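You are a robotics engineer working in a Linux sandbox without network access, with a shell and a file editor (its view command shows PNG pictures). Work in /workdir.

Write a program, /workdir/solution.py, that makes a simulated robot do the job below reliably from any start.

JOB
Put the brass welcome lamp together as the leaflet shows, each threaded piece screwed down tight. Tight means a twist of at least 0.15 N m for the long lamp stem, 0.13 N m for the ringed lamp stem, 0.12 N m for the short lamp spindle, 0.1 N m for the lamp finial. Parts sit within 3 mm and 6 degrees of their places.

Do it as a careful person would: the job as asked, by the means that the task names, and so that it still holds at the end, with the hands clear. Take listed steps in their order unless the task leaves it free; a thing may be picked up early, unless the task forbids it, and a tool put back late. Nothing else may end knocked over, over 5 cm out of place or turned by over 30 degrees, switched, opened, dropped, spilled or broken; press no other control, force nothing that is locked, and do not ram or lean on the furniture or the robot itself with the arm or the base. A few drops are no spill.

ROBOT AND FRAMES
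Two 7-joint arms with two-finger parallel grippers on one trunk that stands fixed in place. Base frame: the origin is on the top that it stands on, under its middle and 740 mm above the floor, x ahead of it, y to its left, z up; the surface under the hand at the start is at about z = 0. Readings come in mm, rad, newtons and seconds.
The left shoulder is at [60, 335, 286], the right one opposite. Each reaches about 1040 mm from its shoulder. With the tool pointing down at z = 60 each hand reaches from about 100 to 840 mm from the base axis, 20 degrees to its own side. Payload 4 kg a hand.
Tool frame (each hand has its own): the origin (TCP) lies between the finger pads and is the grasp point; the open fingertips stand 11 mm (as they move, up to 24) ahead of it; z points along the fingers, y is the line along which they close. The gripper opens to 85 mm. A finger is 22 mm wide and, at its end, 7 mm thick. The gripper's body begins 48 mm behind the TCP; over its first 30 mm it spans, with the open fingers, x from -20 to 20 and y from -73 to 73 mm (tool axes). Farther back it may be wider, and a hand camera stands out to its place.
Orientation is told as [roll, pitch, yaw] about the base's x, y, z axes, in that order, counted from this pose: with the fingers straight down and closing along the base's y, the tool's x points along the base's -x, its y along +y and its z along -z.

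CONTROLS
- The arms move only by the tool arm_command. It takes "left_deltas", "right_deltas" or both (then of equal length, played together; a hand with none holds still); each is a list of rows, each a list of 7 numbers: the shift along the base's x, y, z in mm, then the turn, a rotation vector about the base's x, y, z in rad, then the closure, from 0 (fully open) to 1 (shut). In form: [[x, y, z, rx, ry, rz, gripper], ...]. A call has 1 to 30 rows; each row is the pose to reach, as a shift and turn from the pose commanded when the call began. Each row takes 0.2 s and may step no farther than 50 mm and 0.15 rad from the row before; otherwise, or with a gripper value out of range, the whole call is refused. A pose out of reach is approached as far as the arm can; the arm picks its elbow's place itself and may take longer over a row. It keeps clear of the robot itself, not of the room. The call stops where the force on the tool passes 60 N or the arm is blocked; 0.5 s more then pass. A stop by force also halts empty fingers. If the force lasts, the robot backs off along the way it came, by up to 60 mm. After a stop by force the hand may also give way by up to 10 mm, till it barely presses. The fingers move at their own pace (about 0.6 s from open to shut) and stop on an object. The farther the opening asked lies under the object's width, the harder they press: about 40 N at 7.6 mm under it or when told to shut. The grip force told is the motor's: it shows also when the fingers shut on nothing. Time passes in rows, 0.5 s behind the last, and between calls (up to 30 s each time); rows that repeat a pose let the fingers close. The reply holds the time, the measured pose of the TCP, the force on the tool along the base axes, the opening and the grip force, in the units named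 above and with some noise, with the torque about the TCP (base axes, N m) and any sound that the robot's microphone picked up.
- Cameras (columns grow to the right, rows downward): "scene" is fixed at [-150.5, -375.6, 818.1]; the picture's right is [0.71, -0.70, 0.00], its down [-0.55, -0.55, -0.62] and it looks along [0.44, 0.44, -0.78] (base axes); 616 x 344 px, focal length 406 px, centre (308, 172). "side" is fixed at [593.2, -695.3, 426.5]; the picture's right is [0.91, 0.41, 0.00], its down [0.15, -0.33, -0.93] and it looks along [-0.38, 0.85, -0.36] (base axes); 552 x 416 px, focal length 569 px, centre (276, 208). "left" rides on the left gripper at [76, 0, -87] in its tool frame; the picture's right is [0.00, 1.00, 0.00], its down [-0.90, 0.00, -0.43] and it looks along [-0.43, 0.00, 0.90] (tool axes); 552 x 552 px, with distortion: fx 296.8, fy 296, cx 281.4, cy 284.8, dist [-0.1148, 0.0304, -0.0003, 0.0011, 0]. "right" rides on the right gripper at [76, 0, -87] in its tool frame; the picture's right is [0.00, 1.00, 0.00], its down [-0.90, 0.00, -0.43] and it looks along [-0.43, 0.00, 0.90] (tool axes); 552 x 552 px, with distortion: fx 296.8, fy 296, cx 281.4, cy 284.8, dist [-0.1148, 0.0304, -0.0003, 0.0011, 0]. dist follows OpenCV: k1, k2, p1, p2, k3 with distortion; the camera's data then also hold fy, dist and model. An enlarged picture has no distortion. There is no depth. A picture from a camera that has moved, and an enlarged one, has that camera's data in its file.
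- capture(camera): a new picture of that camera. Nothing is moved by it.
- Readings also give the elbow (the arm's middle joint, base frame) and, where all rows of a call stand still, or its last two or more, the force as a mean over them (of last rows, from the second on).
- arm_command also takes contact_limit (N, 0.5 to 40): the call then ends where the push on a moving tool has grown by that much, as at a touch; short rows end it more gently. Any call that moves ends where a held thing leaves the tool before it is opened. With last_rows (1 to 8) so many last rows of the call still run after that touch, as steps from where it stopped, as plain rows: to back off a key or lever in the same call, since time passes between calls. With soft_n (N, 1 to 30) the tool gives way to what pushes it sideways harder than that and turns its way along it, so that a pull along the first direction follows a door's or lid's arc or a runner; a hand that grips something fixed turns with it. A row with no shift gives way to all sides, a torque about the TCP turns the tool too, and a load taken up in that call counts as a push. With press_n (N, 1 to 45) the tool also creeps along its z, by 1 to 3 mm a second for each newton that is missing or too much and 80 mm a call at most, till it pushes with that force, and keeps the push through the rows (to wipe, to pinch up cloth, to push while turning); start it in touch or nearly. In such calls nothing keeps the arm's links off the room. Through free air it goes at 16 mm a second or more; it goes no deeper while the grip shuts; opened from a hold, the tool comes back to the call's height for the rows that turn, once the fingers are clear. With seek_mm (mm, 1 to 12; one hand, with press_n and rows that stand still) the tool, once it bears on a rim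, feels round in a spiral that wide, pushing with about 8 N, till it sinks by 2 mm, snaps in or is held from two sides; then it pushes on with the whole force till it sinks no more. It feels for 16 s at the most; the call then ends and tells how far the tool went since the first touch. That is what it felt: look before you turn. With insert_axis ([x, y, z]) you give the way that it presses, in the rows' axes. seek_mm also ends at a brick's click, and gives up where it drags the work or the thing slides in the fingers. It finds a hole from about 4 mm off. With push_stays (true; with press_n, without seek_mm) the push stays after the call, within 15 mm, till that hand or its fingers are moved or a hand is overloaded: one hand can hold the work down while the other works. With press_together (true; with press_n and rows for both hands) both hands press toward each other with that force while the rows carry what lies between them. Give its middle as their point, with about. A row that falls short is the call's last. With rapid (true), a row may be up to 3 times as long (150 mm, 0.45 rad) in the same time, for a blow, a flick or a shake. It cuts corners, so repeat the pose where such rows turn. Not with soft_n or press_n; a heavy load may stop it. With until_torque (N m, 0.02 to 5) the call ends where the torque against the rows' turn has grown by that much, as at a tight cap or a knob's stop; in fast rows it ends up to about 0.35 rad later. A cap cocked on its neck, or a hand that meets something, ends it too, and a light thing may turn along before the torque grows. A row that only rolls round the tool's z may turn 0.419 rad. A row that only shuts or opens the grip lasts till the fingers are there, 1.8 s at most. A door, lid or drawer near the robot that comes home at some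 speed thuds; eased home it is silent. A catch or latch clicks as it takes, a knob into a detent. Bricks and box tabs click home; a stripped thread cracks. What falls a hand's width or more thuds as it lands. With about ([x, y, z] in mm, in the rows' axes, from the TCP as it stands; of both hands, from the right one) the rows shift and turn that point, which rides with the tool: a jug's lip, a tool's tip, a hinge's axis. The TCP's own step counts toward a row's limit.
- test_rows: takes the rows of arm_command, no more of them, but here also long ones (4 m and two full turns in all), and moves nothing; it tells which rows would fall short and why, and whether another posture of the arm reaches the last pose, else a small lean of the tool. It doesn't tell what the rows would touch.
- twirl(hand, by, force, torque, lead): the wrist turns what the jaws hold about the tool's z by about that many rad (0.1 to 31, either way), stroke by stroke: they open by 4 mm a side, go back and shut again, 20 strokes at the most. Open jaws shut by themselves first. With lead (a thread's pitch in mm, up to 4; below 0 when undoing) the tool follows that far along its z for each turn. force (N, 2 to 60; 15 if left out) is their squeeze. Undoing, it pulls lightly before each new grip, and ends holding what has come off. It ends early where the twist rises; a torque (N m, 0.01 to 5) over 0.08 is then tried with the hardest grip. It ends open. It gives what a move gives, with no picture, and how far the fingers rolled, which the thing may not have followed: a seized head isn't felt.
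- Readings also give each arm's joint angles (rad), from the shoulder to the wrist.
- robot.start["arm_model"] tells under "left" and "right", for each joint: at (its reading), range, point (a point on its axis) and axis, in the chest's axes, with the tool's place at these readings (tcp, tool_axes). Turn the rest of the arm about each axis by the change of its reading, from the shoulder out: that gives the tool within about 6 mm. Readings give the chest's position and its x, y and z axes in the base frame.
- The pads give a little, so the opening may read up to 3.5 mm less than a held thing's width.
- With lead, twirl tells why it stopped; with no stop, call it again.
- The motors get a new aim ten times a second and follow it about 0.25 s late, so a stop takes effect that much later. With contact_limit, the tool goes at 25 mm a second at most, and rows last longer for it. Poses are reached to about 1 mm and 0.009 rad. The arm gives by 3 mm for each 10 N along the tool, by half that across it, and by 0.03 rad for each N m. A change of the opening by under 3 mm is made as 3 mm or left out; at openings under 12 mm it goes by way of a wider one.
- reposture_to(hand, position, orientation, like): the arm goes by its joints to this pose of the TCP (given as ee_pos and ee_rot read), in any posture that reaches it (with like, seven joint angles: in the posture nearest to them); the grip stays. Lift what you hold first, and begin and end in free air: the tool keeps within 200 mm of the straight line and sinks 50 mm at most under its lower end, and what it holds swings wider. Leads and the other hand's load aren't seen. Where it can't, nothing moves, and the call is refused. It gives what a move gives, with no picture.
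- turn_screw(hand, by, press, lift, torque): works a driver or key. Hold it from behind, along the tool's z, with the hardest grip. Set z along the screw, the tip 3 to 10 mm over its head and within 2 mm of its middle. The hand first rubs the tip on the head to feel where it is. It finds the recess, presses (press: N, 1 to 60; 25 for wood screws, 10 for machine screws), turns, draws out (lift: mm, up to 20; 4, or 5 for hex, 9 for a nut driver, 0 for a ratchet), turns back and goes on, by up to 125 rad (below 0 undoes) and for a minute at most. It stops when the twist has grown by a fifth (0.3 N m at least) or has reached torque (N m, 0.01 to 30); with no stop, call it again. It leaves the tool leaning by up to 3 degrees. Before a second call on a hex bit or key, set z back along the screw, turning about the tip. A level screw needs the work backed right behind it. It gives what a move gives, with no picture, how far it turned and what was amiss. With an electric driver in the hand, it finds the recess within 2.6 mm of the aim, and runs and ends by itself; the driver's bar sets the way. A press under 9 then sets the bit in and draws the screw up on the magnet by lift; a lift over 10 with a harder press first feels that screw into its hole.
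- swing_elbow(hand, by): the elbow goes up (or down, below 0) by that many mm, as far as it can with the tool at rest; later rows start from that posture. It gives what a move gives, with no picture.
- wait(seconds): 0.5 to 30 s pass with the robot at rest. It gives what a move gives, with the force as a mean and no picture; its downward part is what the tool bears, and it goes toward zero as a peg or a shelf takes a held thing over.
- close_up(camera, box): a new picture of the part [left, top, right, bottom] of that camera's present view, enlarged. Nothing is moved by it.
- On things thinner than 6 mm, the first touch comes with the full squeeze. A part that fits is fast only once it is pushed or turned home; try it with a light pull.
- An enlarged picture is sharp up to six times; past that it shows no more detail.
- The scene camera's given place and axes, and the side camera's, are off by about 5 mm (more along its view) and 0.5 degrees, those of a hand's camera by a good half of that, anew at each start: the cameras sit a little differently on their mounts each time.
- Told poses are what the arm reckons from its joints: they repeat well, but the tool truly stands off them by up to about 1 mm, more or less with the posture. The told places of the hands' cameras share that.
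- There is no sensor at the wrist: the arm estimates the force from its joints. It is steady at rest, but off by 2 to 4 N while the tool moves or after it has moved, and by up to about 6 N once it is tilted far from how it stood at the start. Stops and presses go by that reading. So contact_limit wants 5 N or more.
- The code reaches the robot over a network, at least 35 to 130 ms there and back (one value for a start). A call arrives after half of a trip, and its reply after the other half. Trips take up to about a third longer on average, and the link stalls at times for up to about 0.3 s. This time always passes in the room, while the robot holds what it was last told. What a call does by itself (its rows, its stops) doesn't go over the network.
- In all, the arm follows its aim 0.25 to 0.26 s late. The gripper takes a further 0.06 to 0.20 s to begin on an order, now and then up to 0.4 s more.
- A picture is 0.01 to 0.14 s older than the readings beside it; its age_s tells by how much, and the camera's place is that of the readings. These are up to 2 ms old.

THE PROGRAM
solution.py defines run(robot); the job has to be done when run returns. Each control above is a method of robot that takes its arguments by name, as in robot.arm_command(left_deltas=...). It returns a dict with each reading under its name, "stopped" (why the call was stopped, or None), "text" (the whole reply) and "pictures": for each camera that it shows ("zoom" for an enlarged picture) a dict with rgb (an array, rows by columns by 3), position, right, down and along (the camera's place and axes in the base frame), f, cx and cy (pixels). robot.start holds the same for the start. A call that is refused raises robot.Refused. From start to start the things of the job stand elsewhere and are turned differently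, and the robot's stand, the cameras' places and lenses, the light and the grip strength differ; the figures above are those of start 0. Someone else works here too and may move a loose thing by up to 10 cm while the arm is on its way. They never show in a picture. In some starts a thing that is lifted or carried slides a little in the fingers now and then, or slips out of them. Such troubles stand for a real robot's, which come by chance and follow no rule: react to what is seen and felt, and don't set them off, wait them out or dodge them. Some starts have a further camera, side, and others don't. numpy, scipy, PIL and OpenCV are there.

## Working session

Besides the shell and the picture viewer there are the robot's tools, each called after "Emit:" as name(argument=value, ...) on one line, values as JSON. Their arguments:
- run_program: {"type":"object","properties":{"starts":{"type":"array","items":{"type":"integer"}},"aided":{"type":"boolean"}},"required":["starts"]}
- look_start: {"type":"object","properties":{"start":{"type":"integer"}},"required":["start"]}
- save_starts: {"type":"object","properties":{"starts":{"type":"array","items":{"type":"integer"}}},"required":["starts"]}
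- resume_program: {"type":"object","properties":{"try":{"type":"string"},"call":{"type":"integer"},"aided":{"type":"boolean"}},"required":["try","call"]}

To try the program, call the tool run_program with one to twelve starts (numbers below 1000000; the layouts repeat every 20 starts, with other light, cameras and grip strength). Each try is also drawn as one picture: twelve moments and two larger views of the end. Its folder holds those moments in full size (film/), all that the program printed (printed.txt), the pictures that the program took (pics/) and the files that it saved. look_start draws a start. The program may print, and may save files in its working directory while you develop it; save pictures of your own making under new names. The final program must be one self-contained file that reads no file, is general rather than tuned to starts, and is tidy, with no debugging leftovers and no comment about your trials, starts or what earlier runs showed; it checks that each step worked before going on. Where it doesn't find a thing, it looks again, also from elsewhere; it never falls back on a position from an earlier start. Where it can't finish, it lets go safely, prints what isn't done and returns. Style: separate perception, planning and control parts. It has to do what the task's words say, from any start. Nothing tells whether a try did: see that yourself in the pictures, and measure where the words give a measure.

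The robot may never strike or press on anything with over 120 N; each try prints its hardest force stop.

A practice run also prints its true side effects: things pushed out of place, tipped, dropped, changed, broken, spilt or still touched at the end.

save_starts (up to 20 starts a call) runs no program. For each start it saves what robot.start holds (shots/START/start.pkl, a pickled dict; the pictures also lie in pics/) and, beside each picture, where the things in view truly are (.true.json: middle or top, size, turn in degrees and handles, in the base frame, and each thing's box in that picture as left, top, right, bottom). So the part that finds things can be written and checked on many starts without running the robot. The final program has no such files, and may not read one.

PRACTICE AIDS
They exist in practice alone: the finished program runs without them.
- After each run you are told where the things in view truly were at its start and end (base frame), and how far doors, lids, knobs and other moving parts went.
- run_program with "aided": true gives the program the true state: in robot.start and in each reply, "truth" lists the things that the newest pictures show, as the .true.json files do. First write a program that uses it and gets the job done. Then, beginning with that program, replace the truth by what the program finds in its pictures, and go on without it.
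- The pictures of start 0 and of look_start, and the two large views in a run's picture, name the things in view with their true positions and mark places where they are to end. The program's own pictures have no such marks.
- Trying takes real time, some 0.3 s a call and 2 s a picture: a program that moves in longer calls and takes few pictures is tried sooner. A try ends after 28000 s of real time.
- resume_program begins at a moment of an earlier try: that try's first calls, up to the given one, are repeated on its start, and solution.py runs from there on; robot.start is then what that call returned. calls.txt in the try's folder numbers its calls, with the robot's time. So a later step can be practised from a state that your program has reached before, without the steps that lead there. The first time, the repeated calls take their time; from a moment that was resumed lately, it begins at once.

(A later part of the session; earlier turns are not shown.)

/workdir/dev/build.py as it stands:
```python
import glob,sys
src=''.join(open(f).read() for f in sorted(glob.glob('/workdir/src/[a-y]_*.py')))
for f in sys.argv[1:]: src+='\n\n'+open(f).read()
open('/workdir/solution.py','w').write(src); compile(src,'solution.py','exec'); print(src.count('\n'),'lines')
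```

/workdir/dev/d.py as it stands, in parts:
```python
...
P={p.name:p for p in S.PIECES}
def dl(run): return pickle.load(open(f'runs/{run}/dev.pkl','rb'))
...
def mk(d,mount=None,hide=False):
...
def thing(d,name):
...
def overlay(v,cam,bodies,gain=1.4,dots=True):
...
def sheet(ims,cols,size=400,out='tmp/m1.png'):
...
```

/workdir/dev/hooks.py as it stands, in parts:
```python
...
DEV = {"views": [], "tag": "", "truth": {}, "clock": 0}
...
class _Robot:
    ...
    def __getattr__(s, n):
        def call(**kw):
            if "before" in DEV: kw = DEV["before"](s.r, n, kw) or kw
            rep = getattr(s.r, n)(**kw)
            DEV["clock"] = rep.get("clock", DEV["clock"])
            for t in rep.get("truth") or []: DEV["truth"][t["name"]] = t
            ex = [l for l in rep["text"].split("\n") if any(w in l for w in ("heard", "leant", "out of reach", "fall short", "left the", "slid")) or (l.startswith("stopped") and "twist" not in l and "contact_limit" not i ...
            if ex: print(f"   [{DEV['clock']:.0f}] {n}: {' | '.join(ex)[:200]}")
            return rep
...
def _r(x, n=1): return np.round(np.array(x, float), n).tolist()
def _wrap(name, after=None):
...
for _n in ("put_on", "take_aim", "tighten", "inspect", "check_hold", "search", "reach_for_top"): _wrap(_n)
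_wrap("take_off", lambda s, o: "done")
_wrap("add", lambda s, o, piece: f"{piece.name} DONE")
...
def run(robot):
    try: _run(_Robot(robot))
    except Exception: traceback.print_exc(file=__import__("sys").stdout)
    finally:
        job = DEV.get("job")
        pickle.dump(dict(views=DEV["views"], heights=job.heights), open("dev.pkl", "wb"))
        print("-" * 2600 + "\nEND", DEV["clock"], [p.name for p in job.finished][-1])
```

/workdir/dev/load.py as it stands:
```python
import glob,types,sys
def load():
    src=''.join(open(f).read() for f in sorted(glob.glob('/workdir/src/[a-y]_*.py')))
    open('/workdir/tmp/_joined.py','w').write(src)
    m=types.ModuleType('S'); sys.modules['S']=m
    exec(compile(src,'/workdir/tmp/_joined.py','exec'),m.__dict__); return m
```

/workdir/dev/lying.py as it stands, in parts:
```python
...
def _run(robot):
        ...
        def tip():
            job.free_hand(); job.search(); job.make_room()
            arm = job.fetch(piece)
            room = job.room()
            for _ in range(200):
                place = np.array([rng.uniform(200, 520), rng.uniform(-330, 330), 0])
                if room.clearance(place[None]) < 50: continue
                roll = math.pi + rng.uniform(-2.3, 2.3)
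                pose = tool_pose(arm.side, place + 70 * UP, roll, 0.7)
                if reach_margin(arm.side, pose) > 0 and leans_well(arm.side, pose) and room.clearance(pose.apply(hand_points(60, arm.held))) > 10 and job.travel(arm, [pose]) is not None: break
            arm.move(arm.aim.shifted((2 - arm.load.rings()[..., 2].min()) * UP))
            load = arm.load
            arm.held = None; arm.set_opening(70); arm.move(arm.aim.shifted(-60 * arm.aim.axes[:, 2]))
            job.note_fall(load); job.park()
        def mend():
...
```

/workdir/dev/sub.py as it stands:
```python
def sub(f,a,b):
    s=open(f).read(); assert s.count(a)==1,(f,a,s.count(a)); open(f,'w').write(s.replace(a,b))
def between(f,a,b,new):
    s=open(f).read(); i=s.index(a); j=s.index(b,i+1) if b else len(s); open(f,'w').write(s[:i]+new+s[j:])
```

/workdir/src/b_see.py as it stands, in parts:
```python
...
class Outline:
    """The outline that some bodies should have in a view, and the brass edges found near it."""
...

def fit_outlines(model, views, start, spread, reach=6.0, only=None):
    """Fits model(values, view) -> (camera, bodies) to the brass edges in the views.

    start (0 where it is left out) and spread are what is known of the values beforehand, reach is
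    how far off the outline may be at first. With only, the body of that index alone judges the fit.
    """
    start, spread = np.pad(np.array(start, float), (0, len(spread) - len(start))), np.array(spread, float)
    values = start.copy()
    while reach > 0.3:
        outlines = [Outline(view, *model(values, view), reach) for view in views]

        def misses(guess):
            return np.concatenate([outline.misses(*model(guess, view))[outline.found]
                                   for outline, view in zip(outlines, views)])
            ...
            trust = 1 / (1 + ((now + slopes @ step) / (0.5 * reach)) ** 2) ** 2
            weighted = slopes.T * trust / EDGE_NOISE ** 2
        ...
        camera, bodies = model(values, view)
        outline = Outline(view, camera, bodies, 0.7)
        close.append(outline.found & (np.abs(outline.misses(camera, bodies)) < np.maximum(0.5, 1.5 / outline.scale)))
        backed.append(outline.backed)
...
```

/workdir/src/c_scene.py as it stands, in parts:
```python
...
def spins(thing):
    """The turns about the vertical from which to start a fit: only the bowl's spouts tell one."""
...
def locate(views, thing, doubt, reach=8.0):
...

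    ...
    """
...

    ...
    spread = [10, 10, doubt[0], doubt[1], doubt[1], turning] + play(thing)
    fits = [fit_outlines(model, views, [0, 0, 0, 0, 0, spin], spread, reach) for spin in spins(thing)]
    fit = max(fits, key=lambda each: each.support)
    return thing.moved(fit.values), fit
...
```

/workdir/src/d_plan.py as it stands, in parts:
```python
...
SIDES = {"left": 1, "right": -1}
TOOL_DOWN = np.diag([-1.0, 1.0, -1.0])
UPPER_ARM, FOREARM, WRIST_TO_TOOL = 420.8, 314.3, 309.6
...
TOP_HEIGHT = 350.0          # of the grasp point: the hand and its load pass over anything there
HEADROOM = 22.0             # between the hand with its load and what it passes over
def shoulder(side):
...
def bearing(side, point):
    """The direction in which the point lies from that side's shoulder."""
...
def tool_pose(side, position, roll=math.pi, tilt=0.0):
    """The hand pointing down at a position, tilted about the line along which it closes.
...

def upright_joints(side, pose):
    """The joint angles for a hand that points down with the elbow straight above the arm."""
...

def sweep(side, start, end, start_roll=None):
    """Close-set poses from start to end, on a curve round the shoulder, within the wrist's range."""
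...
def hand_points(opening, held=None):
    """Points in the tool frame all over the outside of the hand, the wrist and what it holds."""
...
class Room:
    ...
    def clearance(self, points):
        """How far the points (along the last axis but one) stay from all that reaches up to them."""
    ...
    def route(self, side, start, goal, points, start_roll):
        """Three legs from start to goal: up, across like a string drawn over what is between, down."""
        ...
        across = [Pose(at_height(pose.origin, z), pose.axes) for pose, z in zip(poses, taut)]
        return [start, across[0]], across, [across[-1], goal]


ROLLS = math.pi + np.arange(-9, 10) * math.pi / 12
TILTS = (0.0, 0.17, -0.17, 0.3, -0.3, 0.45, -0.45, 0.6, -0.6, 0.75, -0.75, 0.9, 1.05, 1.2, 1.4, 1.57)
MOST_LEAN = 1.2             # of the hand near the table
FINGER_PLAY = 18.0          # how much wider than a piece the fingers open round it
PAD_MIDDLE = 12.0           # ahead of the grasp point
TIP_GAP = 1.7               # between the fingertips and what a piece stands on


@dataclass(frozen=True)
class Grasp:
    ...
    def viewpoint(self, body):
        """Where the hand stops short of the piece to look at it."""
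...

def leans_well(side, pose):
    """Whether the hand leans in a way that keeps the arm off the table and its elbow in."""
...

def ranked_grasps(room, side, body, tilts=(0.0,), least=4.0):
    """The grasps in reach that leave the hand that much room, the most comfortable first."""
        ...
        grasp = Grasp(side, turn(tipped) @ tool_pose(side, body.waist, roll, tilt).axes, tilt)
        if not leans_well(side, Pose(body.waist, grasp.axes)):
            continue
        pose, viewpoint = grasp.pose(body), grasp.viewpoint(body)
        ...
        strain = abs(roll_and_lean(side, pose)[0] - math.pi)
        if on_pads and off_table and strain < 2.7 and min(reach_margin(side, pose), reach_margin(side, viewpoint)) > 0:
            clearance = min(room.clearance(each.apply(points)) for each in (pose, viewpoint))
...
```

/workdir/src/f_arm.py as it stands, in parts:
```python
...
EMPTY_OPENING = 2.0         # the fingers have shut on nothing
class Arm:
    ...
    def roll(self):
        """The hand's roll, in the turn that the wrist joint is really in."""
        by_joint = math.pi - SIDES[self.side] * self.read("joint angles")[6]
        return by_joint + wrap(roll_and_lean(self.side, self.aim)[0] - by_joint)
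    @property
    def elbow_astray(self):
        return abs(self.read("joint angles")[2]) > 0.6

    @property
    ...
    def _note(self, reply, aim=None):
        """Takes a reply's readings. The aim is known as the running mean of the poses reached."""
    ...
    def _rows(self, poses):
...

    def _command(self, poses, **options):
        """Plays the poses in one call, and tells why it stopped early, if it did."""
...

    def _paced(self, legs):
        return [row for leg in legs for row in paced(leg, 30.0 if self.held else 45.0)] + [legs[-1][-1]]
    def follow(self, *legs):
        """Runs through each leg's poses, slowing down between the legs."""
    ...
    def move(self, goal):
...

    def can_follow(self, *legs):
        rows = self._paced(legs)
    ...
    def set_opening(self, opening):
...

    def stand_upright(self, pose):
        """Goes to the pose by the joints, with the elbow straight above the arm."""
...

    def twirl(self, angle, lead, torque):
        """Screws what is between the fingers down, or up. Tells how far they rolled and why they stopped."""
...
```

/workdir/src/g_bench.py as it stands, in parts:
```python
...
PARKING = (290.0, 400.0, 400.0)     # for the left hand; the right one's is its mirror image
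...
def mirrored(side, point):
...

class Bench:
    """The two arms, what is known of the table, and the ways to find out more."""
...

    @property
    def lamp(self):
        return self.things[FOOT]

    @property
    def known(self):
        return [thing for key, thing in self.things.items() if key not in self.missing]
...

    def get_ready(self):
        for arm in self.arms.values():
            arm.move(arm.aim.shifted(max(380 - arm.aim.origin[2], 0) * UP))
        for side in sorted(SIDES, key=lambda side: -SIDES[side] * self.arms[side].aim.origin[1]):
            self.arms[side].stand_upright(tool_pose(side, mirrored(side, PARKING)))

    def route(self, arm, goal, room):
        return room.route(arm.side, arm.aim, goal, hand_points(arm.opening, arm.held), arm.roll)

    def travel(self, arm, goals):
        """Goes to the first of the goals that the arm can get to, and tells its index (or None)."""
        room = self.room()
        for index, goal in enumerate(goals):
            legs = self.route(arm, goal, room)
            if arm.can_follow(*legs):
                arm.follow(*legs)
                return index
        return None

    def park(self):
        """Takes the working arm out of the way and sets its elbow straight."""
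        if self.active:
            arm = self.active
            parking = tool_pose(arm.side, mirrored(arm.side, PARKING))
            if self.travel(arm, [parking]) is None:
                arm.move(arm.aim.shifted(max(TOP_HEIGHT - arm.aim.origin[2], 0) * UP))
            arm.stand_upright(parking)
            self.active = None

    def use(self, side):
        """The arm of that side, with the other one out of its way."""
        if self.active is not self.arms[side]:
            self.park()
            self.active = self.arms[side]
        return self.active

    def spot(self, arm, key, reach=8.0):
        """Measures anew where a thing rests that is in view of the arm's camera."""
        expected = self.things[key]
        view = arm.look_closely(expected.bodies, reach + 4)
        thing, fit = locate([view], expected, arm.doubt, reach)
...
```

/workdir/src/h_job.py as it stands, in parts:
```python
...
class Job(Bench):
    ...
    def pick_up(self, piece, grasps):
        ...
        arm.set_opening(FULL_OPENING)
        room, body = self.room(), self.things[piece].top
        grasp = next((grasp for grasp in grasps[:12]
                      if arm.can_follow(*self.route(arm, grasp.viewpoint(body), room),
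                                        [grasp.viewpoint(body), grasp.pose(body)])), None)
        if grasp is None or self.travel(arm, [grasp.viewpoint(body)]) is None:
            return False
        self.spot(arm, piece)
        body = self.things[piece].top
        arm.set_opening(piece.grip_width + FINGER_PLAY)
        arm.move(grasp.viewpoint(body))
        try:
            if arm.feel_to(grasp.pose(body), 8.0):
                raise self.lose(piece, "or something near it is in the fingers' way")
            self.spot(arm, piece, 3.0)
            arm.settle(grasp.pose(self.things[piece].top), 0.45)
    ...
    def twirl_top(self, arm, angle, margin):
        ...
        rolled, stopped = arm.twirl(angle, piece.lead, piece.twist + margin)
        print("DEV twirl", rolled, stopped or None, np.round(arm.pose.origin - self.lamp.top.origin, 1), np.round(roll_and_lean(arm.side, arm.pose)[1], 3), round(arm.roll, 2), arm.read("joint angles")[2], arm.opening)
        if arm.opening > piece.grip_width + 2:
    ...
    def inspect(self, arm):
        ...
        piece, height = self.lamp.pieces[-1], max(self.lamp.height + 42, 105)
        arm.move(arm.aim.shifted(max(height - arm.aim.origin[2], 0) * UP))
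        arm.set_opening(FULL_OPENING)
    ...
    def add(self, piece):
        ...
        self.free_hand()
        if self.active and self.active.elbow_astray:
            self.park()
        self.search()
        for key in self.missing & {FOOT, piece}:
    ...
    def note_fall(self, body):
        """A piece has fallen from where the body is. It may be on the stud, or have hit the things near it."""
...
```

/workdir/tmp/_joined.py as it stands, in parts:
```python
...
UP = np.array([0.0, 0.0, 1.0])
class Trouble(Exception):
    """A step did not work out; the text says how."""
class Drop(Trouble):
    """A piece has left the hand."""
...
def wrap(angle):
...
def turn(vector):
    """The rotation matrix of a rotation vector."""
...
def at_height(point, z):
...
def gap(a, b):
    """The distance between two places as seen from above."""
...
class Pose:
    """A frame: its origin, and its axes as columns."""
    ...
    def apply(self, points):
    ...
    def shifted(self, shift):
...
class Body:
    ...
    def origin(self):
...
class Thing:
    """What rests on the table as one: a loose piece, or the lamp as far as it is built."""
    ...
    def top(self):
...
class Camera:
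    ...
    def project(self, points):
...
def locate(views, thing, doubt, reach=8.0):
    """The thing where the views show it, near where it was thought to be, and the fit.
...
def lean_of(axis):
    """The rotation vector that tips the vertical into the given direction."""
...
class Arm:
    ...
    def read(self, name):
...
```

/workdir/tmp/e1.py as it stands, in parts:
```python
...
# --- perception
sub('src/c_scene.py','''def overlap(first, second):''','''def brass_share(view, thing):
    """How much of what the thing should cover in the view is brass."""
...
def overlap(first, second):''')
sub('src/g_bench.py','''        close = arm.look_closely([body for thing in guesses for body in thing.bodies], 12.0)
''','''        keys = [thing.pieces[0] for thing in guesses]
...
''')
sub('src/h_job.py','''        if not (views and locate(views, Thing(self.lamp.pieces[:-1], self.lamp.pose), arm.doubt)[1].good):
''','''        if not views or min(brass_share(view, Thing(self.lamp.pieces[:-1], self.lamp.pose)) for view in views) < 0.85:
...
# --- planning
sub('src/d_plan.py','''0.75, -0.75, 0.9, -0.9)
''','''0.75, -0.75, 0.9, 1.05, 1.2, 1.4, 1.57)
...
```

View /workdir/tmp/m1.png

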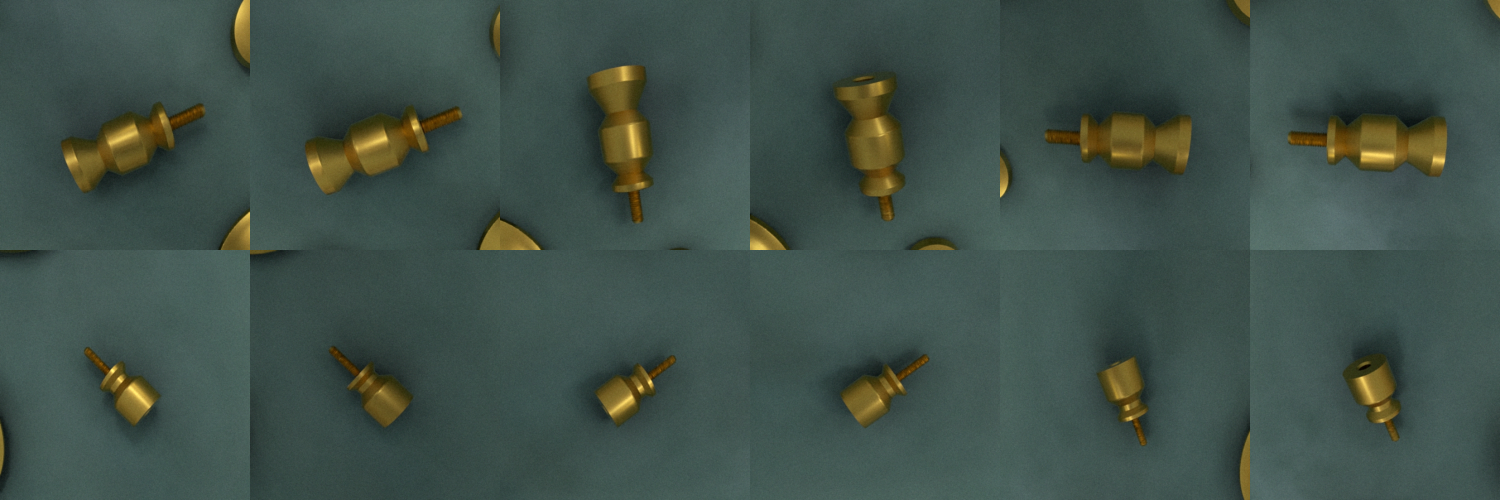

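```bash
cd /workdir && cat > tmp/v1.py <<'EOF'
exec(open('dev/d.py').read())
D=dl('018_start20'); V=D['views']
ims=[]
for rng,name,pl in ((range(40,46),'long lamp stem',(225,-101,10)),(range(172,178),'short lamp spindle',(334,156,10))):
    views=[mk(V[i]) for i in rng]
    ax=(-0.5,0.87,-0.01) if 'long' in name else (0.03,-0.99,-0.16)
    t=S.Thing((P[name],),S.Pose(np.array((242.2,-130,15.8) if 'long' in name else (333.3,172,14.7)),S.turn(S.lean_of(np.array(ax)))))
    t,f=S.locate(views,t,(5,.3),6.)
    print(f.support,[round(S.locate([v],t,(.5,.002),4.)[1].support,2) for v in views],[np.round(S.locate([v],t,(.5,.002),4.)[1].values[:3],2) for v in views])
    for v in views[::2]:
        im=overlay(v,v.camera,t.bodies,1.8); c=v.camera.project(t.top.waist).astype(int); h=190 if 'long' in name else 120
        ims.append(im[max(c[1]-h,0):c[1]+h,max(c[0]-h,0):c[0]+h])
sheet(ims,3,450)
EOF
python3 tmp/v1.py
```

```text
0.7465504720406682 [np.float64(0.88), np.float64(0.8), np.float64(0.86), np.float64(0.92), np.float64(0.76), np.float64(0.87)] [array([ 0.47,  0.37, -0.66]), array([ 0.45, -0.16, -0.89]), array([-0.3 ,  0.21, -0.82]), array([ 0.32,  0.34, -0.9 ]), array([-0.1 , -0.12, -0.37]), array([-0.07, -0.26, -0.47])]
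0.7252066115702479 [np.float64(0.72), np.float64(0.73), np.float64(0.73), np.float64(0.84), np.float64(0.78), np.float64(0.99)] [array([ 0.15,  0.25, -0.4 ]), array([-0.19,  0.62, -0.01]), array([-0.39, -0.2 , -0.3 ]), array([-0.04, -0.01,  0.25]), array([ 0.1 , -0.47, -0.34]), array([ 0.34, -0.11, -0.18])]
```

View /workdir/tmp/m1.png

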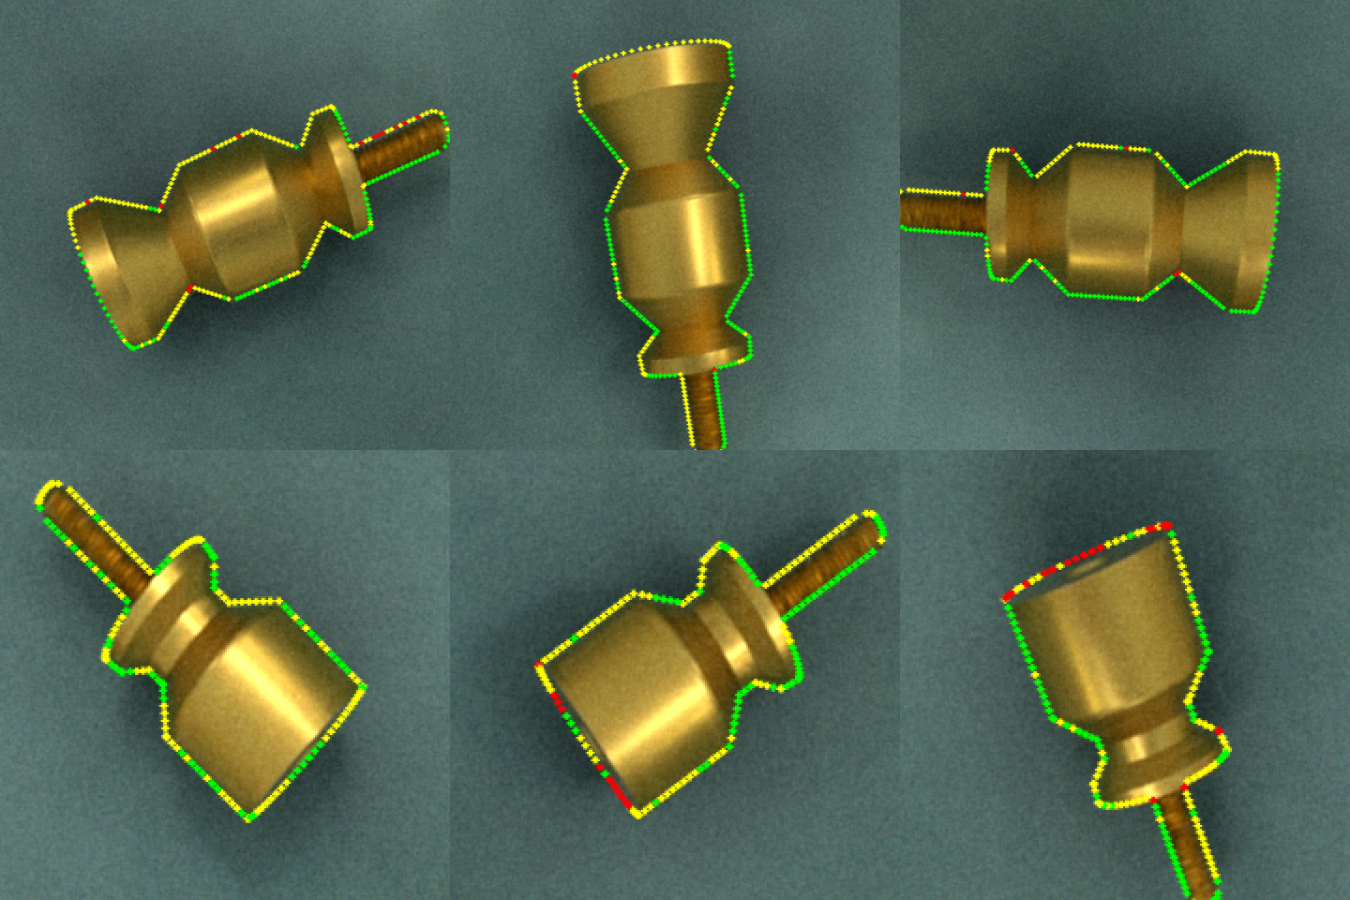

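```bash
cd /workdir && cat > tmp/e2.py <<'EOF'
import sys; sys.path.insert(0,'dev')
from sub import sub, between
# --- perception
sub('src/b_see.py','reach=6.0, only=None):','reach=6.0, slack=0.5, only=None):')
sub('src/b_see.py','''    how far off the outline may be at first. With only, the body of that index alone judges the fit.
''','''    how far off the outline may be at first, and slack how far in the end. With only, the body of
    that index alone judges the fit.
''')
sub('src/b_see.py','Outline(view, camera, bodies, 0.7)','Outline(view, camera, bodies, 1.4 * slack)')
sub('src/b_see.py','np.maximum(0.5, 1.5 / outline.scale)','np.maximum(slack, 1.5 / outline.scale)')
sub('src/c_scene.py','''    fits = [fit_outlines(model, views, [0, 0, 0, 0, 0, spin], spread, reach) for spin in spins(thing)]
''','''    slack = 0.5 if thing.upright and len(views) == 1 else 1.0
    fits = [fit_outlines(model, views, [0, 0, 0, 0, 0, spin], spread, reach, slack) for spin in spins(thing)]
''')
# --- planning
between('src/d_plan.py','def upright_joints(','def sweep(','''def wrist_of(pose):
    return pose.apply((0, 0, -WRIST_TO_TOOL))


def link_axes(twist, bend):
    return turn(twist * UP) @ turn((0, bend, 0))


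def arm_pose(side, joints):
    """The tool's pose at the joint angles."""
    twists = SIDES[side] * np.array(joints[::2]) * (-1, 1, 1, 1)
    pose = Pose(shoulder(side))
    for twist, bend, length in zip(twists, joints[1::2], (UPPER_ARM, FOREARM, WRIST_TO_TOOL)):
        axes = pose.axes @ link_axes(twist, bend)
        pose = Pose(pose.origin + length * axes[:, 2], axes)
    return Pose(pose.origin, pose.axes @ link_axes(twists[3] + math.pi, 0))


def arm_joints(side, pose):
    """The joint angles for a pose, with the elbow straight above the arm and the forearm twisted least."""
    wrist, sign = wrist_of(pose), SIDES[side]
    direction, out, up = bearing(side, wrist), gap(wrist, shoulder(side)), wrist[2] - shoulder(side)[2]
    elbow = math.acos(np.clip((out ** 2 + up ** 2 - UPPER_ARM ** 2 - FOREARM ** 2) / (2 * UPPER_ARM * FOREARM), -1, 1))
    pitch = math.atan2(out, up) - math.atan2(FOREARM * math.sin(elbow), UPPER_ARM + FOREARM * math.cos(elbow))
    hand = link_axes(direction, pitch + elbow).T @ pose.axes
    twist = wrap(2 * math.atan2(hand[1, 2], hand[0, 2])) / 2
    hand = turn(-twist * UP) @ hand
    bend, spin = math.atan2(hand[0, 2], hand[2, 2]), math.atan2(-hand[1, 0], -hand[1, 1])
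    return np.array([-sign * direction, pitch, 0.0, elbow, sign * twist, bend, sign * spin])


def reach_margin(side, pose):
    """By how much the pose lies within what the arm reaches with ease, and can rise from; below 0 it doesn't."""
    wrist = wrist_of(pose)
    out, up = gap(wrist, shoulder(side)), wrist[2] - shoulder(side)[2]
    across = -SIDES[side] * min(pose.origin[1], wrist[1], key=lambda y: SIDES[side] * y)
    return min(math.hypot(out, max(up, 0)) - 256, 715 - math.hypot(out, up), out - 150, 260 - across)


''')
sub('src/d_plan.py','''        return [start, across[0]], across, [across[-1], goal]
''','''        return [start, across[0]], across, [across[-1], goal]

    def swing(self, side, joints, goal, points):
        """The stages (pose, joint angles) of the straight way by the joints to the goal; none if it isn't clear."""
        last = arm_joints(side, goal)
        swept = np.array([arm_pose(side, each).apply(points) for each in np.linspace(joints, last, 40)]) - HEADROOM * UP
        if swept[..., 2].min() < 0 or self.clearance(swept).min() < 8:
            return []
        between = np.linspace(joints, last, 2 + int(np.abs(last - joints).max() / 0.6))[1:-1]
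        return [(arm_pose(side, each), each) for each in between] + [(goal, last)]
''')
sub('src/d_plan.py','''0.9, 1.05, 1.2, 1.4, 1.57)
MOST_LEAN = 1.2             # of the hand near the table
''','''0.9, 1.05, 1.2, 1.4)
MOST_LEAN = 1.05            # of the hand near the table
''')
between('src/d_plan.py','def leans_well(','def ranked_grasps(','''def comfortable(side, pose):
    """Whether the arm takes the pose with its wrist well within range and its elbow not out to the side."""
    *_, bend, spin = np.abs(arm_joints(side, pose))
    outward = SIDES[side] * wrist_of(pose)[1] - max(SIDES[side] * pose.origin[1], 300)
    return reach_margin(side, pose) > 0 and bend < 1.6 and spin < 2.7 and outward < 40


''')
sub('src/d_plan.py','''        if not leans_well(side, Pose(body.waist, grasp.axes)):
''','''        if grasp.axes[2, 2] > -math.cos(MOST_LEAN + 0.01):
''')
sub('src/d_plan.py','strain < 2.7 and min(reach_margin(side, pose), reach_margin(side, viewpoint)) > 0:','strain < 2.7 and comfortable(side, pose) and comfortable(side, viewpoint):')
# --- arm
sub('src/f_arm.py','''    @property
    def roll(self):''','''    @property
    def joints(self):
        return np.array(self.read("joint angles"), float)

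    @property
    def roll(self):''')
sub('src/f_arm.py','self.read("joint angles")[6]','self.joints[6]')
sub('src/f_arm.py','''    def elbow_astray(self):
        return abs(self.read("joint angles")[2]) > 0.6
''','''    def contorted(self):
        """Whether the elbow has swung aside, or the forearm is twisted."""
        return abs(self.joints[2]) > 0.6 or abs(self.joints[4]) > 1.0
''')
between('src/f_arm.py','    def _command(','    def _paced(','''    def _outcome(self, reply, goal):
        """Takes the reply to a move. Tells why the move stopped short of its goal, if it did."""
        stopped = reply["stopped"] or ("out of reach" if "out of reach" in reply["text"] else None)
        self._note(reply, None if stopped else goal)
        if self.held and (self.opening < EMPTY_OPENING or "left the tool" in (stopped or "")):
            load, self.held = self.load, None
            raise Drop(load)
        return stopped

    def _command(self, poses, **options):
        return self._outcome(self.robot.arm_command(**{f"{self.side}_deltas": self._rows(poses)}, **options), poses[-1])

''')
sub('src/f_arm.py','''    def can_follow(''','''    def rise(self, z):
        """Lifts the hand straight up to that height, or as far as it goes."""
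        if z > self.aim.origin[2] + 1:
            self._command(self._paced([[self.aim, Pose(at_height(self.aim.origin, z), self.aim.axes)]])[:30])

    def can_follow(''')
between('src/f_arm.py','    def stand_upright(','    def twirl(','''    def go_by_joints(self, pose, joints):
        """Goes to the pose in the posture nearest to the joint angles. Tells whether it got there."""
        orientation = Rotation.from_matrix(pose.axes @ TOOL_DOWN).as_euler("xyz")
        try:
            reply = self.robot.reposture_to(hand=self.side, position=pose.origin.tolist(),
                                            orientation=orientation.tolist(), like=joints.tolist())
        except self.robot.Refused:
            return False
        return not self._outcome(reply, None)

''')
# --- bench
between('src/g_bench.py','    def get_ready(','    def use(','''    def get_ready(self):
        for arm in self.arms.values():
            arm.rise(380)
        for side in sorted(SIDES, key=lambda side: -SIDES[side] * self.arms[side].aim.origin[1]):
            self.active = self.arms[side]
            self.park()

    def glide(self, arm, goal, room):
        """Goes to the goal along a route over what is in the way. Tells whether the arm could."""
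        legs = room.route(arm.side, arm.aim, goal, hand_points(arm.opening, arm.held), arm.roll)
        possible = arm.can_follow(*legs)
        if possible:
            arm.follow(*legs)
        return possible

    def swing(self, arm, goal, room):
        """Goes to over the goal by the joints, which keeps the posture in hand, and then down."""
        for z in np.arange(goal.origin[2], TOP_HEIGHT + 100, 30):
            arm.rise(z)
            over = Pose(at_height(goal.origin, z), goal.axes)
            stages = room.swing(arm.side, arm.joints, over, hand_points(arm.opening, arm.held))
            if stages:
                arrived = all(arm.go_by_joints(*stage) for stage in stages) and arm.can_follow([arm.aim, goal])
                if arrived:
                    arm.move(goal)
                return arrived
        return False

    def travel(self, arm, goals):
        """Goes to the first of the goals that the arm can get to, and tells its index (or None)."""
        room = self.room()
        for index, goal in enumerate(goals):
            way = self.swing if arm.contorted or max(arm.aim.lean, goal.lean) > 0.35 else self.glide
            if way(arm, goal, room):
                return index
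        return None

    def park(self):
        """Takes the working arm out of the way and sets its elbow straight."""
        if self.active:
            arm = self.active
            parking = tool_pose(arm.side, mirrored(arm.side, PARKING))
            if arm.aim.origin[2] < TOP_HEIGHT and self.travel(arm, [parking]) is None:
                arm.rise(TOP_HEIGHT)
            if not (arm.go_by_joints(parking, arm_joints(arm.side, parking)) or self.swing(arm, parking, self.room())):
                raise Trouble(f"the {arm.side} arm cannot be taken out of the way")
            self.active = None

''')
sub('src/h_job.py','''        room, body = self.room(), self.things[piece].top
        grasp = next((grasp for grasp in grasps[:12]
                      if arm.can_follow(*self.route(arm, grasp.viewpoint(body), room),
                                        [grasp.viewpoint(body), grasp.pose(body)])), None)
        if grasp is None or self.travel(arm, [grasp.viewpoint(body)]) is None:
            return False
''','''        body = self.things[piece].top
        for grasp in grasps[:8]:
            if self.travel(arm, [grasp.viewpoint(body)]) is not None and arm.can_follow([arm.aim, grasp.pose(body)]):
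                break
        else:
            return False
''')
sub('src/h_job.py','''        if self.active and self.active.elbow_astray:
            self.park()
''','')
sub('src/h_job.py','arm.move(arm.aim.shifted(max(height - arm.aim.origin[2], 0) * UP))','arm.rise(height)')
sub('src/h_job.py','arm.read("joint angles")[2]','arm.joints[[2, 4]]')
sub('dev/lying.py','leans_well(arm.side, pose)','comfortable(arm.side, pose)')
sub('dev/lying.py','''arm.held = None; arm.set_opening(70); arm.move(arm.aim.shifted(-60 * arm.aim.axes[:, 2]))
            job.note_fall(load); job.park()''','''job.note_fall(load); arm.held = None; arm.set_opening(70); arm.move(arm.aim.shifted(-60 * arm.aim.axes[:, 2]))
            job.park()''')
sub('dev/hooks.py','''            rep = getattr(s.r, n)(**kw)
''','''            try: rep = getattr(s.r, n)(**kw)
            except s.r.Refused as e:
                print(f"   [{DEV['clock']:.0f}] {n} REFUSED {e}"); raise
            for side, sg in SIDES.items():
                if f"{side}_elbow" in rep: DEV[side] = max(DEV.get(side, 0), round(sg * rep[f"{side}_elbow"][1]))
''')
sub('dev/hooks.py','''[p.name for p in job.finished][-1])''','''[p.name for p in job.finished][-1], "elbows", DEV.get("left"), DEV.get("right"))''')
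sub('dev/hooks.py','''_wrap("take_off",''','''_wrap("swing", lambda s, o, arm, goal, room: f"{o} {arm.side} lean {goal.lean:.2f} q {_r(arm.joints, 2)}")
_wrap("take_off",''')
sub('dev/hooks.py','''print("-" * 2600 + "\\nEND"''','''print("." + " " * 2600 + ".\\nEND"''')
EOF
python3 tmp/e2.py && python3 dev/build.py dev/hooks.py dev/lying.py && cat > tmp/t.py <<'EOF'
exec(open('dev/d.py').read())
for side,q,tcp in (('left',[-0.05114,0.12043,-0.34453,1.77971,0.04259,1.24948,2.83721],(390.3,242.5,295.1)),('right',[0.39985,0.49672,-0.34872,1.41564,0.17157,1.2596,2.37993],(457.1,-46.2,251.9)),('right',[0.56,1.23,-0.63,2.38,2.2,1.74,-3.06],(480,-100,0))):
    p=S.arm_pose(side,np.array(q)); print(p.origin,tcp,p.axes.round(2).tolist()); j=S.arm_joints(side,p); p2=S.arm_pose(side,j); print(j,np.abs(p2.origin-p.origin).max(),np.abs(p2.axes-p.axes).max())
EOF
python3 tmp/t.py
```

```text
1820 lines
[394.66640912 243.17036231 294.67144364] (390.3, 242.5, 295.1) [[-1.0, 0.0, -0.0], [0.0, 1.0, 0.0], [0.0, 0.0, -1.0]]
[ 0.2537181   0.11417378  0.          1.77971    -0.00016006  1.2484551   2.8881161 ] 1.7053025658242404e-13 3.056365924236637e-16
[460.88476825 -45.33730011 249.97503607] (457.1, -46.2, 251.9) [[-1.0, -0.0, -0.0], [-0.0, 1.0, -0.0], [0.0, -0.0, -1.0]]
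[ 0.61729679  0.47869977  0.          1.41564    -0.00027857  1.24774256  2.52503096] 5.684341886080802e-14 2.220446049250313e-16
[464.38891518 -95.59776655  30.88652331] (480, -100, 0) [[0.5, -0.0, 0.87], [0.0, -1.0, -0.01], [0.87, 0.0, -0.5]]
[ 1.04788648  1.08142959  0.          2.38       -0.92907545 -1.22451865 -0.29147733] 1.1368683772161603e-13 4.440892098500626e-16
```

```bash
cd /workdir && cat > tmp/e3.py <<'EOF'
import sys; sys.path.insert(0,'dev')
from sub import sub, between
sub('src/g_bench.py','''            self.active = self.arms[side]
            self.park()

    def glide''','''            self.straighten(self.arms[side])

    def glide''')
between('src/g_bench.py','    def park(','    def use(','''    def straighten(self, arm):
        """Takes an arm that is high up to its parking place, with the elbow straight above it."""
        parking = parking_pose(arm.side)
        if not (arm.go_by_joints(parking, arm_joints(arm.side, parking)) or self.swing(arm, parking, self.room())):
            raise Trouble(f"the {arm.side} arm cannot be taken out of the way")

    def park(self):
        """Takes the working arm out of the way."""
        if self.active:
            if self.travel(self.active, [parking_pose(self.active.side)]) is None:
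                self.active.rise(TOP_HEIGHT)
            self.straighten(self.active)
            self.active = None

''')
sub('src/g_bench.py','''class Bench:''','''def parking_pose(side):
    return tool_pose(side, mirrored(side, PARKING))


class Bench:''')
EOF
python3 tmp/e3.py && python3 dev/build.py dev/hooks.py dev/lying.py && sed -n 1,110p src/g_bench.py | tail -65
```

```text
1826 lines
        self.things[thing.pieces[0]] = thing
        self.missing.discard(thing.pieces[0])

    def lose(self, key, why):
        self.missing.add(key)
        return Trouble(f"the {key.name} {why}")

    def get_ready(self):
        for arm in self.arms.values():
            arm.rise(380)
        for side in sorted(SIDES, key=lambda side: -SIDES[side] * self.arms[side].aim.origin[1]):
            self.straighten(self.arms[side])

    def glide(self, arm, goal, room):
        """Goes to the goal along a route over what is in the way. Tells whether the arm could."""
        legs = room.route(arm.side, arm.aim, goal, hand_points(arm.opening, arm.held), arm.roll)
        possible = arm.can_follow(*legs)
        if possible:
            arm.follow(*legs)
        return possible

    def swing(self, arm, goal, room):
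        """Goes to over the goal by the joints, which keeps the posture in hand, and then down."""
        for z in np.arange(goal.origin[2], TOP_HEIGHT + 100, 30):
            arm.rise(z)
            over = Pose(at_height(goal.origin, z), goal.axes)
            stages = room.swing(arm.side, arm.joints, over, hand_points(arm.opening, arm.held))
            if stages:
                arrived = all(arm.go_by_joints(*stage) for stage in stages) and arm.can_follow([arm.aim, goal])
                if arrived:
                    arm.move(goal)
                return arrived
        return False

    def travel(self, arm, goals):
        """Goes to the first of the goals that the arm can get to, and tells its index (or None)."""
        room = self.room()
        for index, goal in enumerate(goals):
            way = self.swing if arm.contorted or max(arm.aim.lean, goal.lean) > 0.35 else self.glide
            if way(arm, goal, room):
                return index
        return None

    def straighten(self, arm):
        """Takes an arm that is high up to its parking place, with the elbow straight above it."""
        parking = parking_pose(arm.side)
        if not (arm.go_by_joints(parking, arm_joints(arm.side, parking)) or self.swing(arm, parking, self.room())):
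            raise Trouble(f"the {arm.side} arm cannot be taken out of the way")

    def park(self):
        """Takes the working arm out of the way."""
        if self.active:
            if self.travel(self.active, [parking_pose(self.active.side)]) is None:
                self.active.rise(TOP_HEIGHT)
            self.straighten(self.active)
            self.active = None

    def use(self, side):
        """The arm of that side, with the other one out of its way."""
        if self.active is not self.arms[side]:
            self.park()
            self.active = self.arms[side]
        return self.active

    def spot(self, arm, key, reach=8.0):
```

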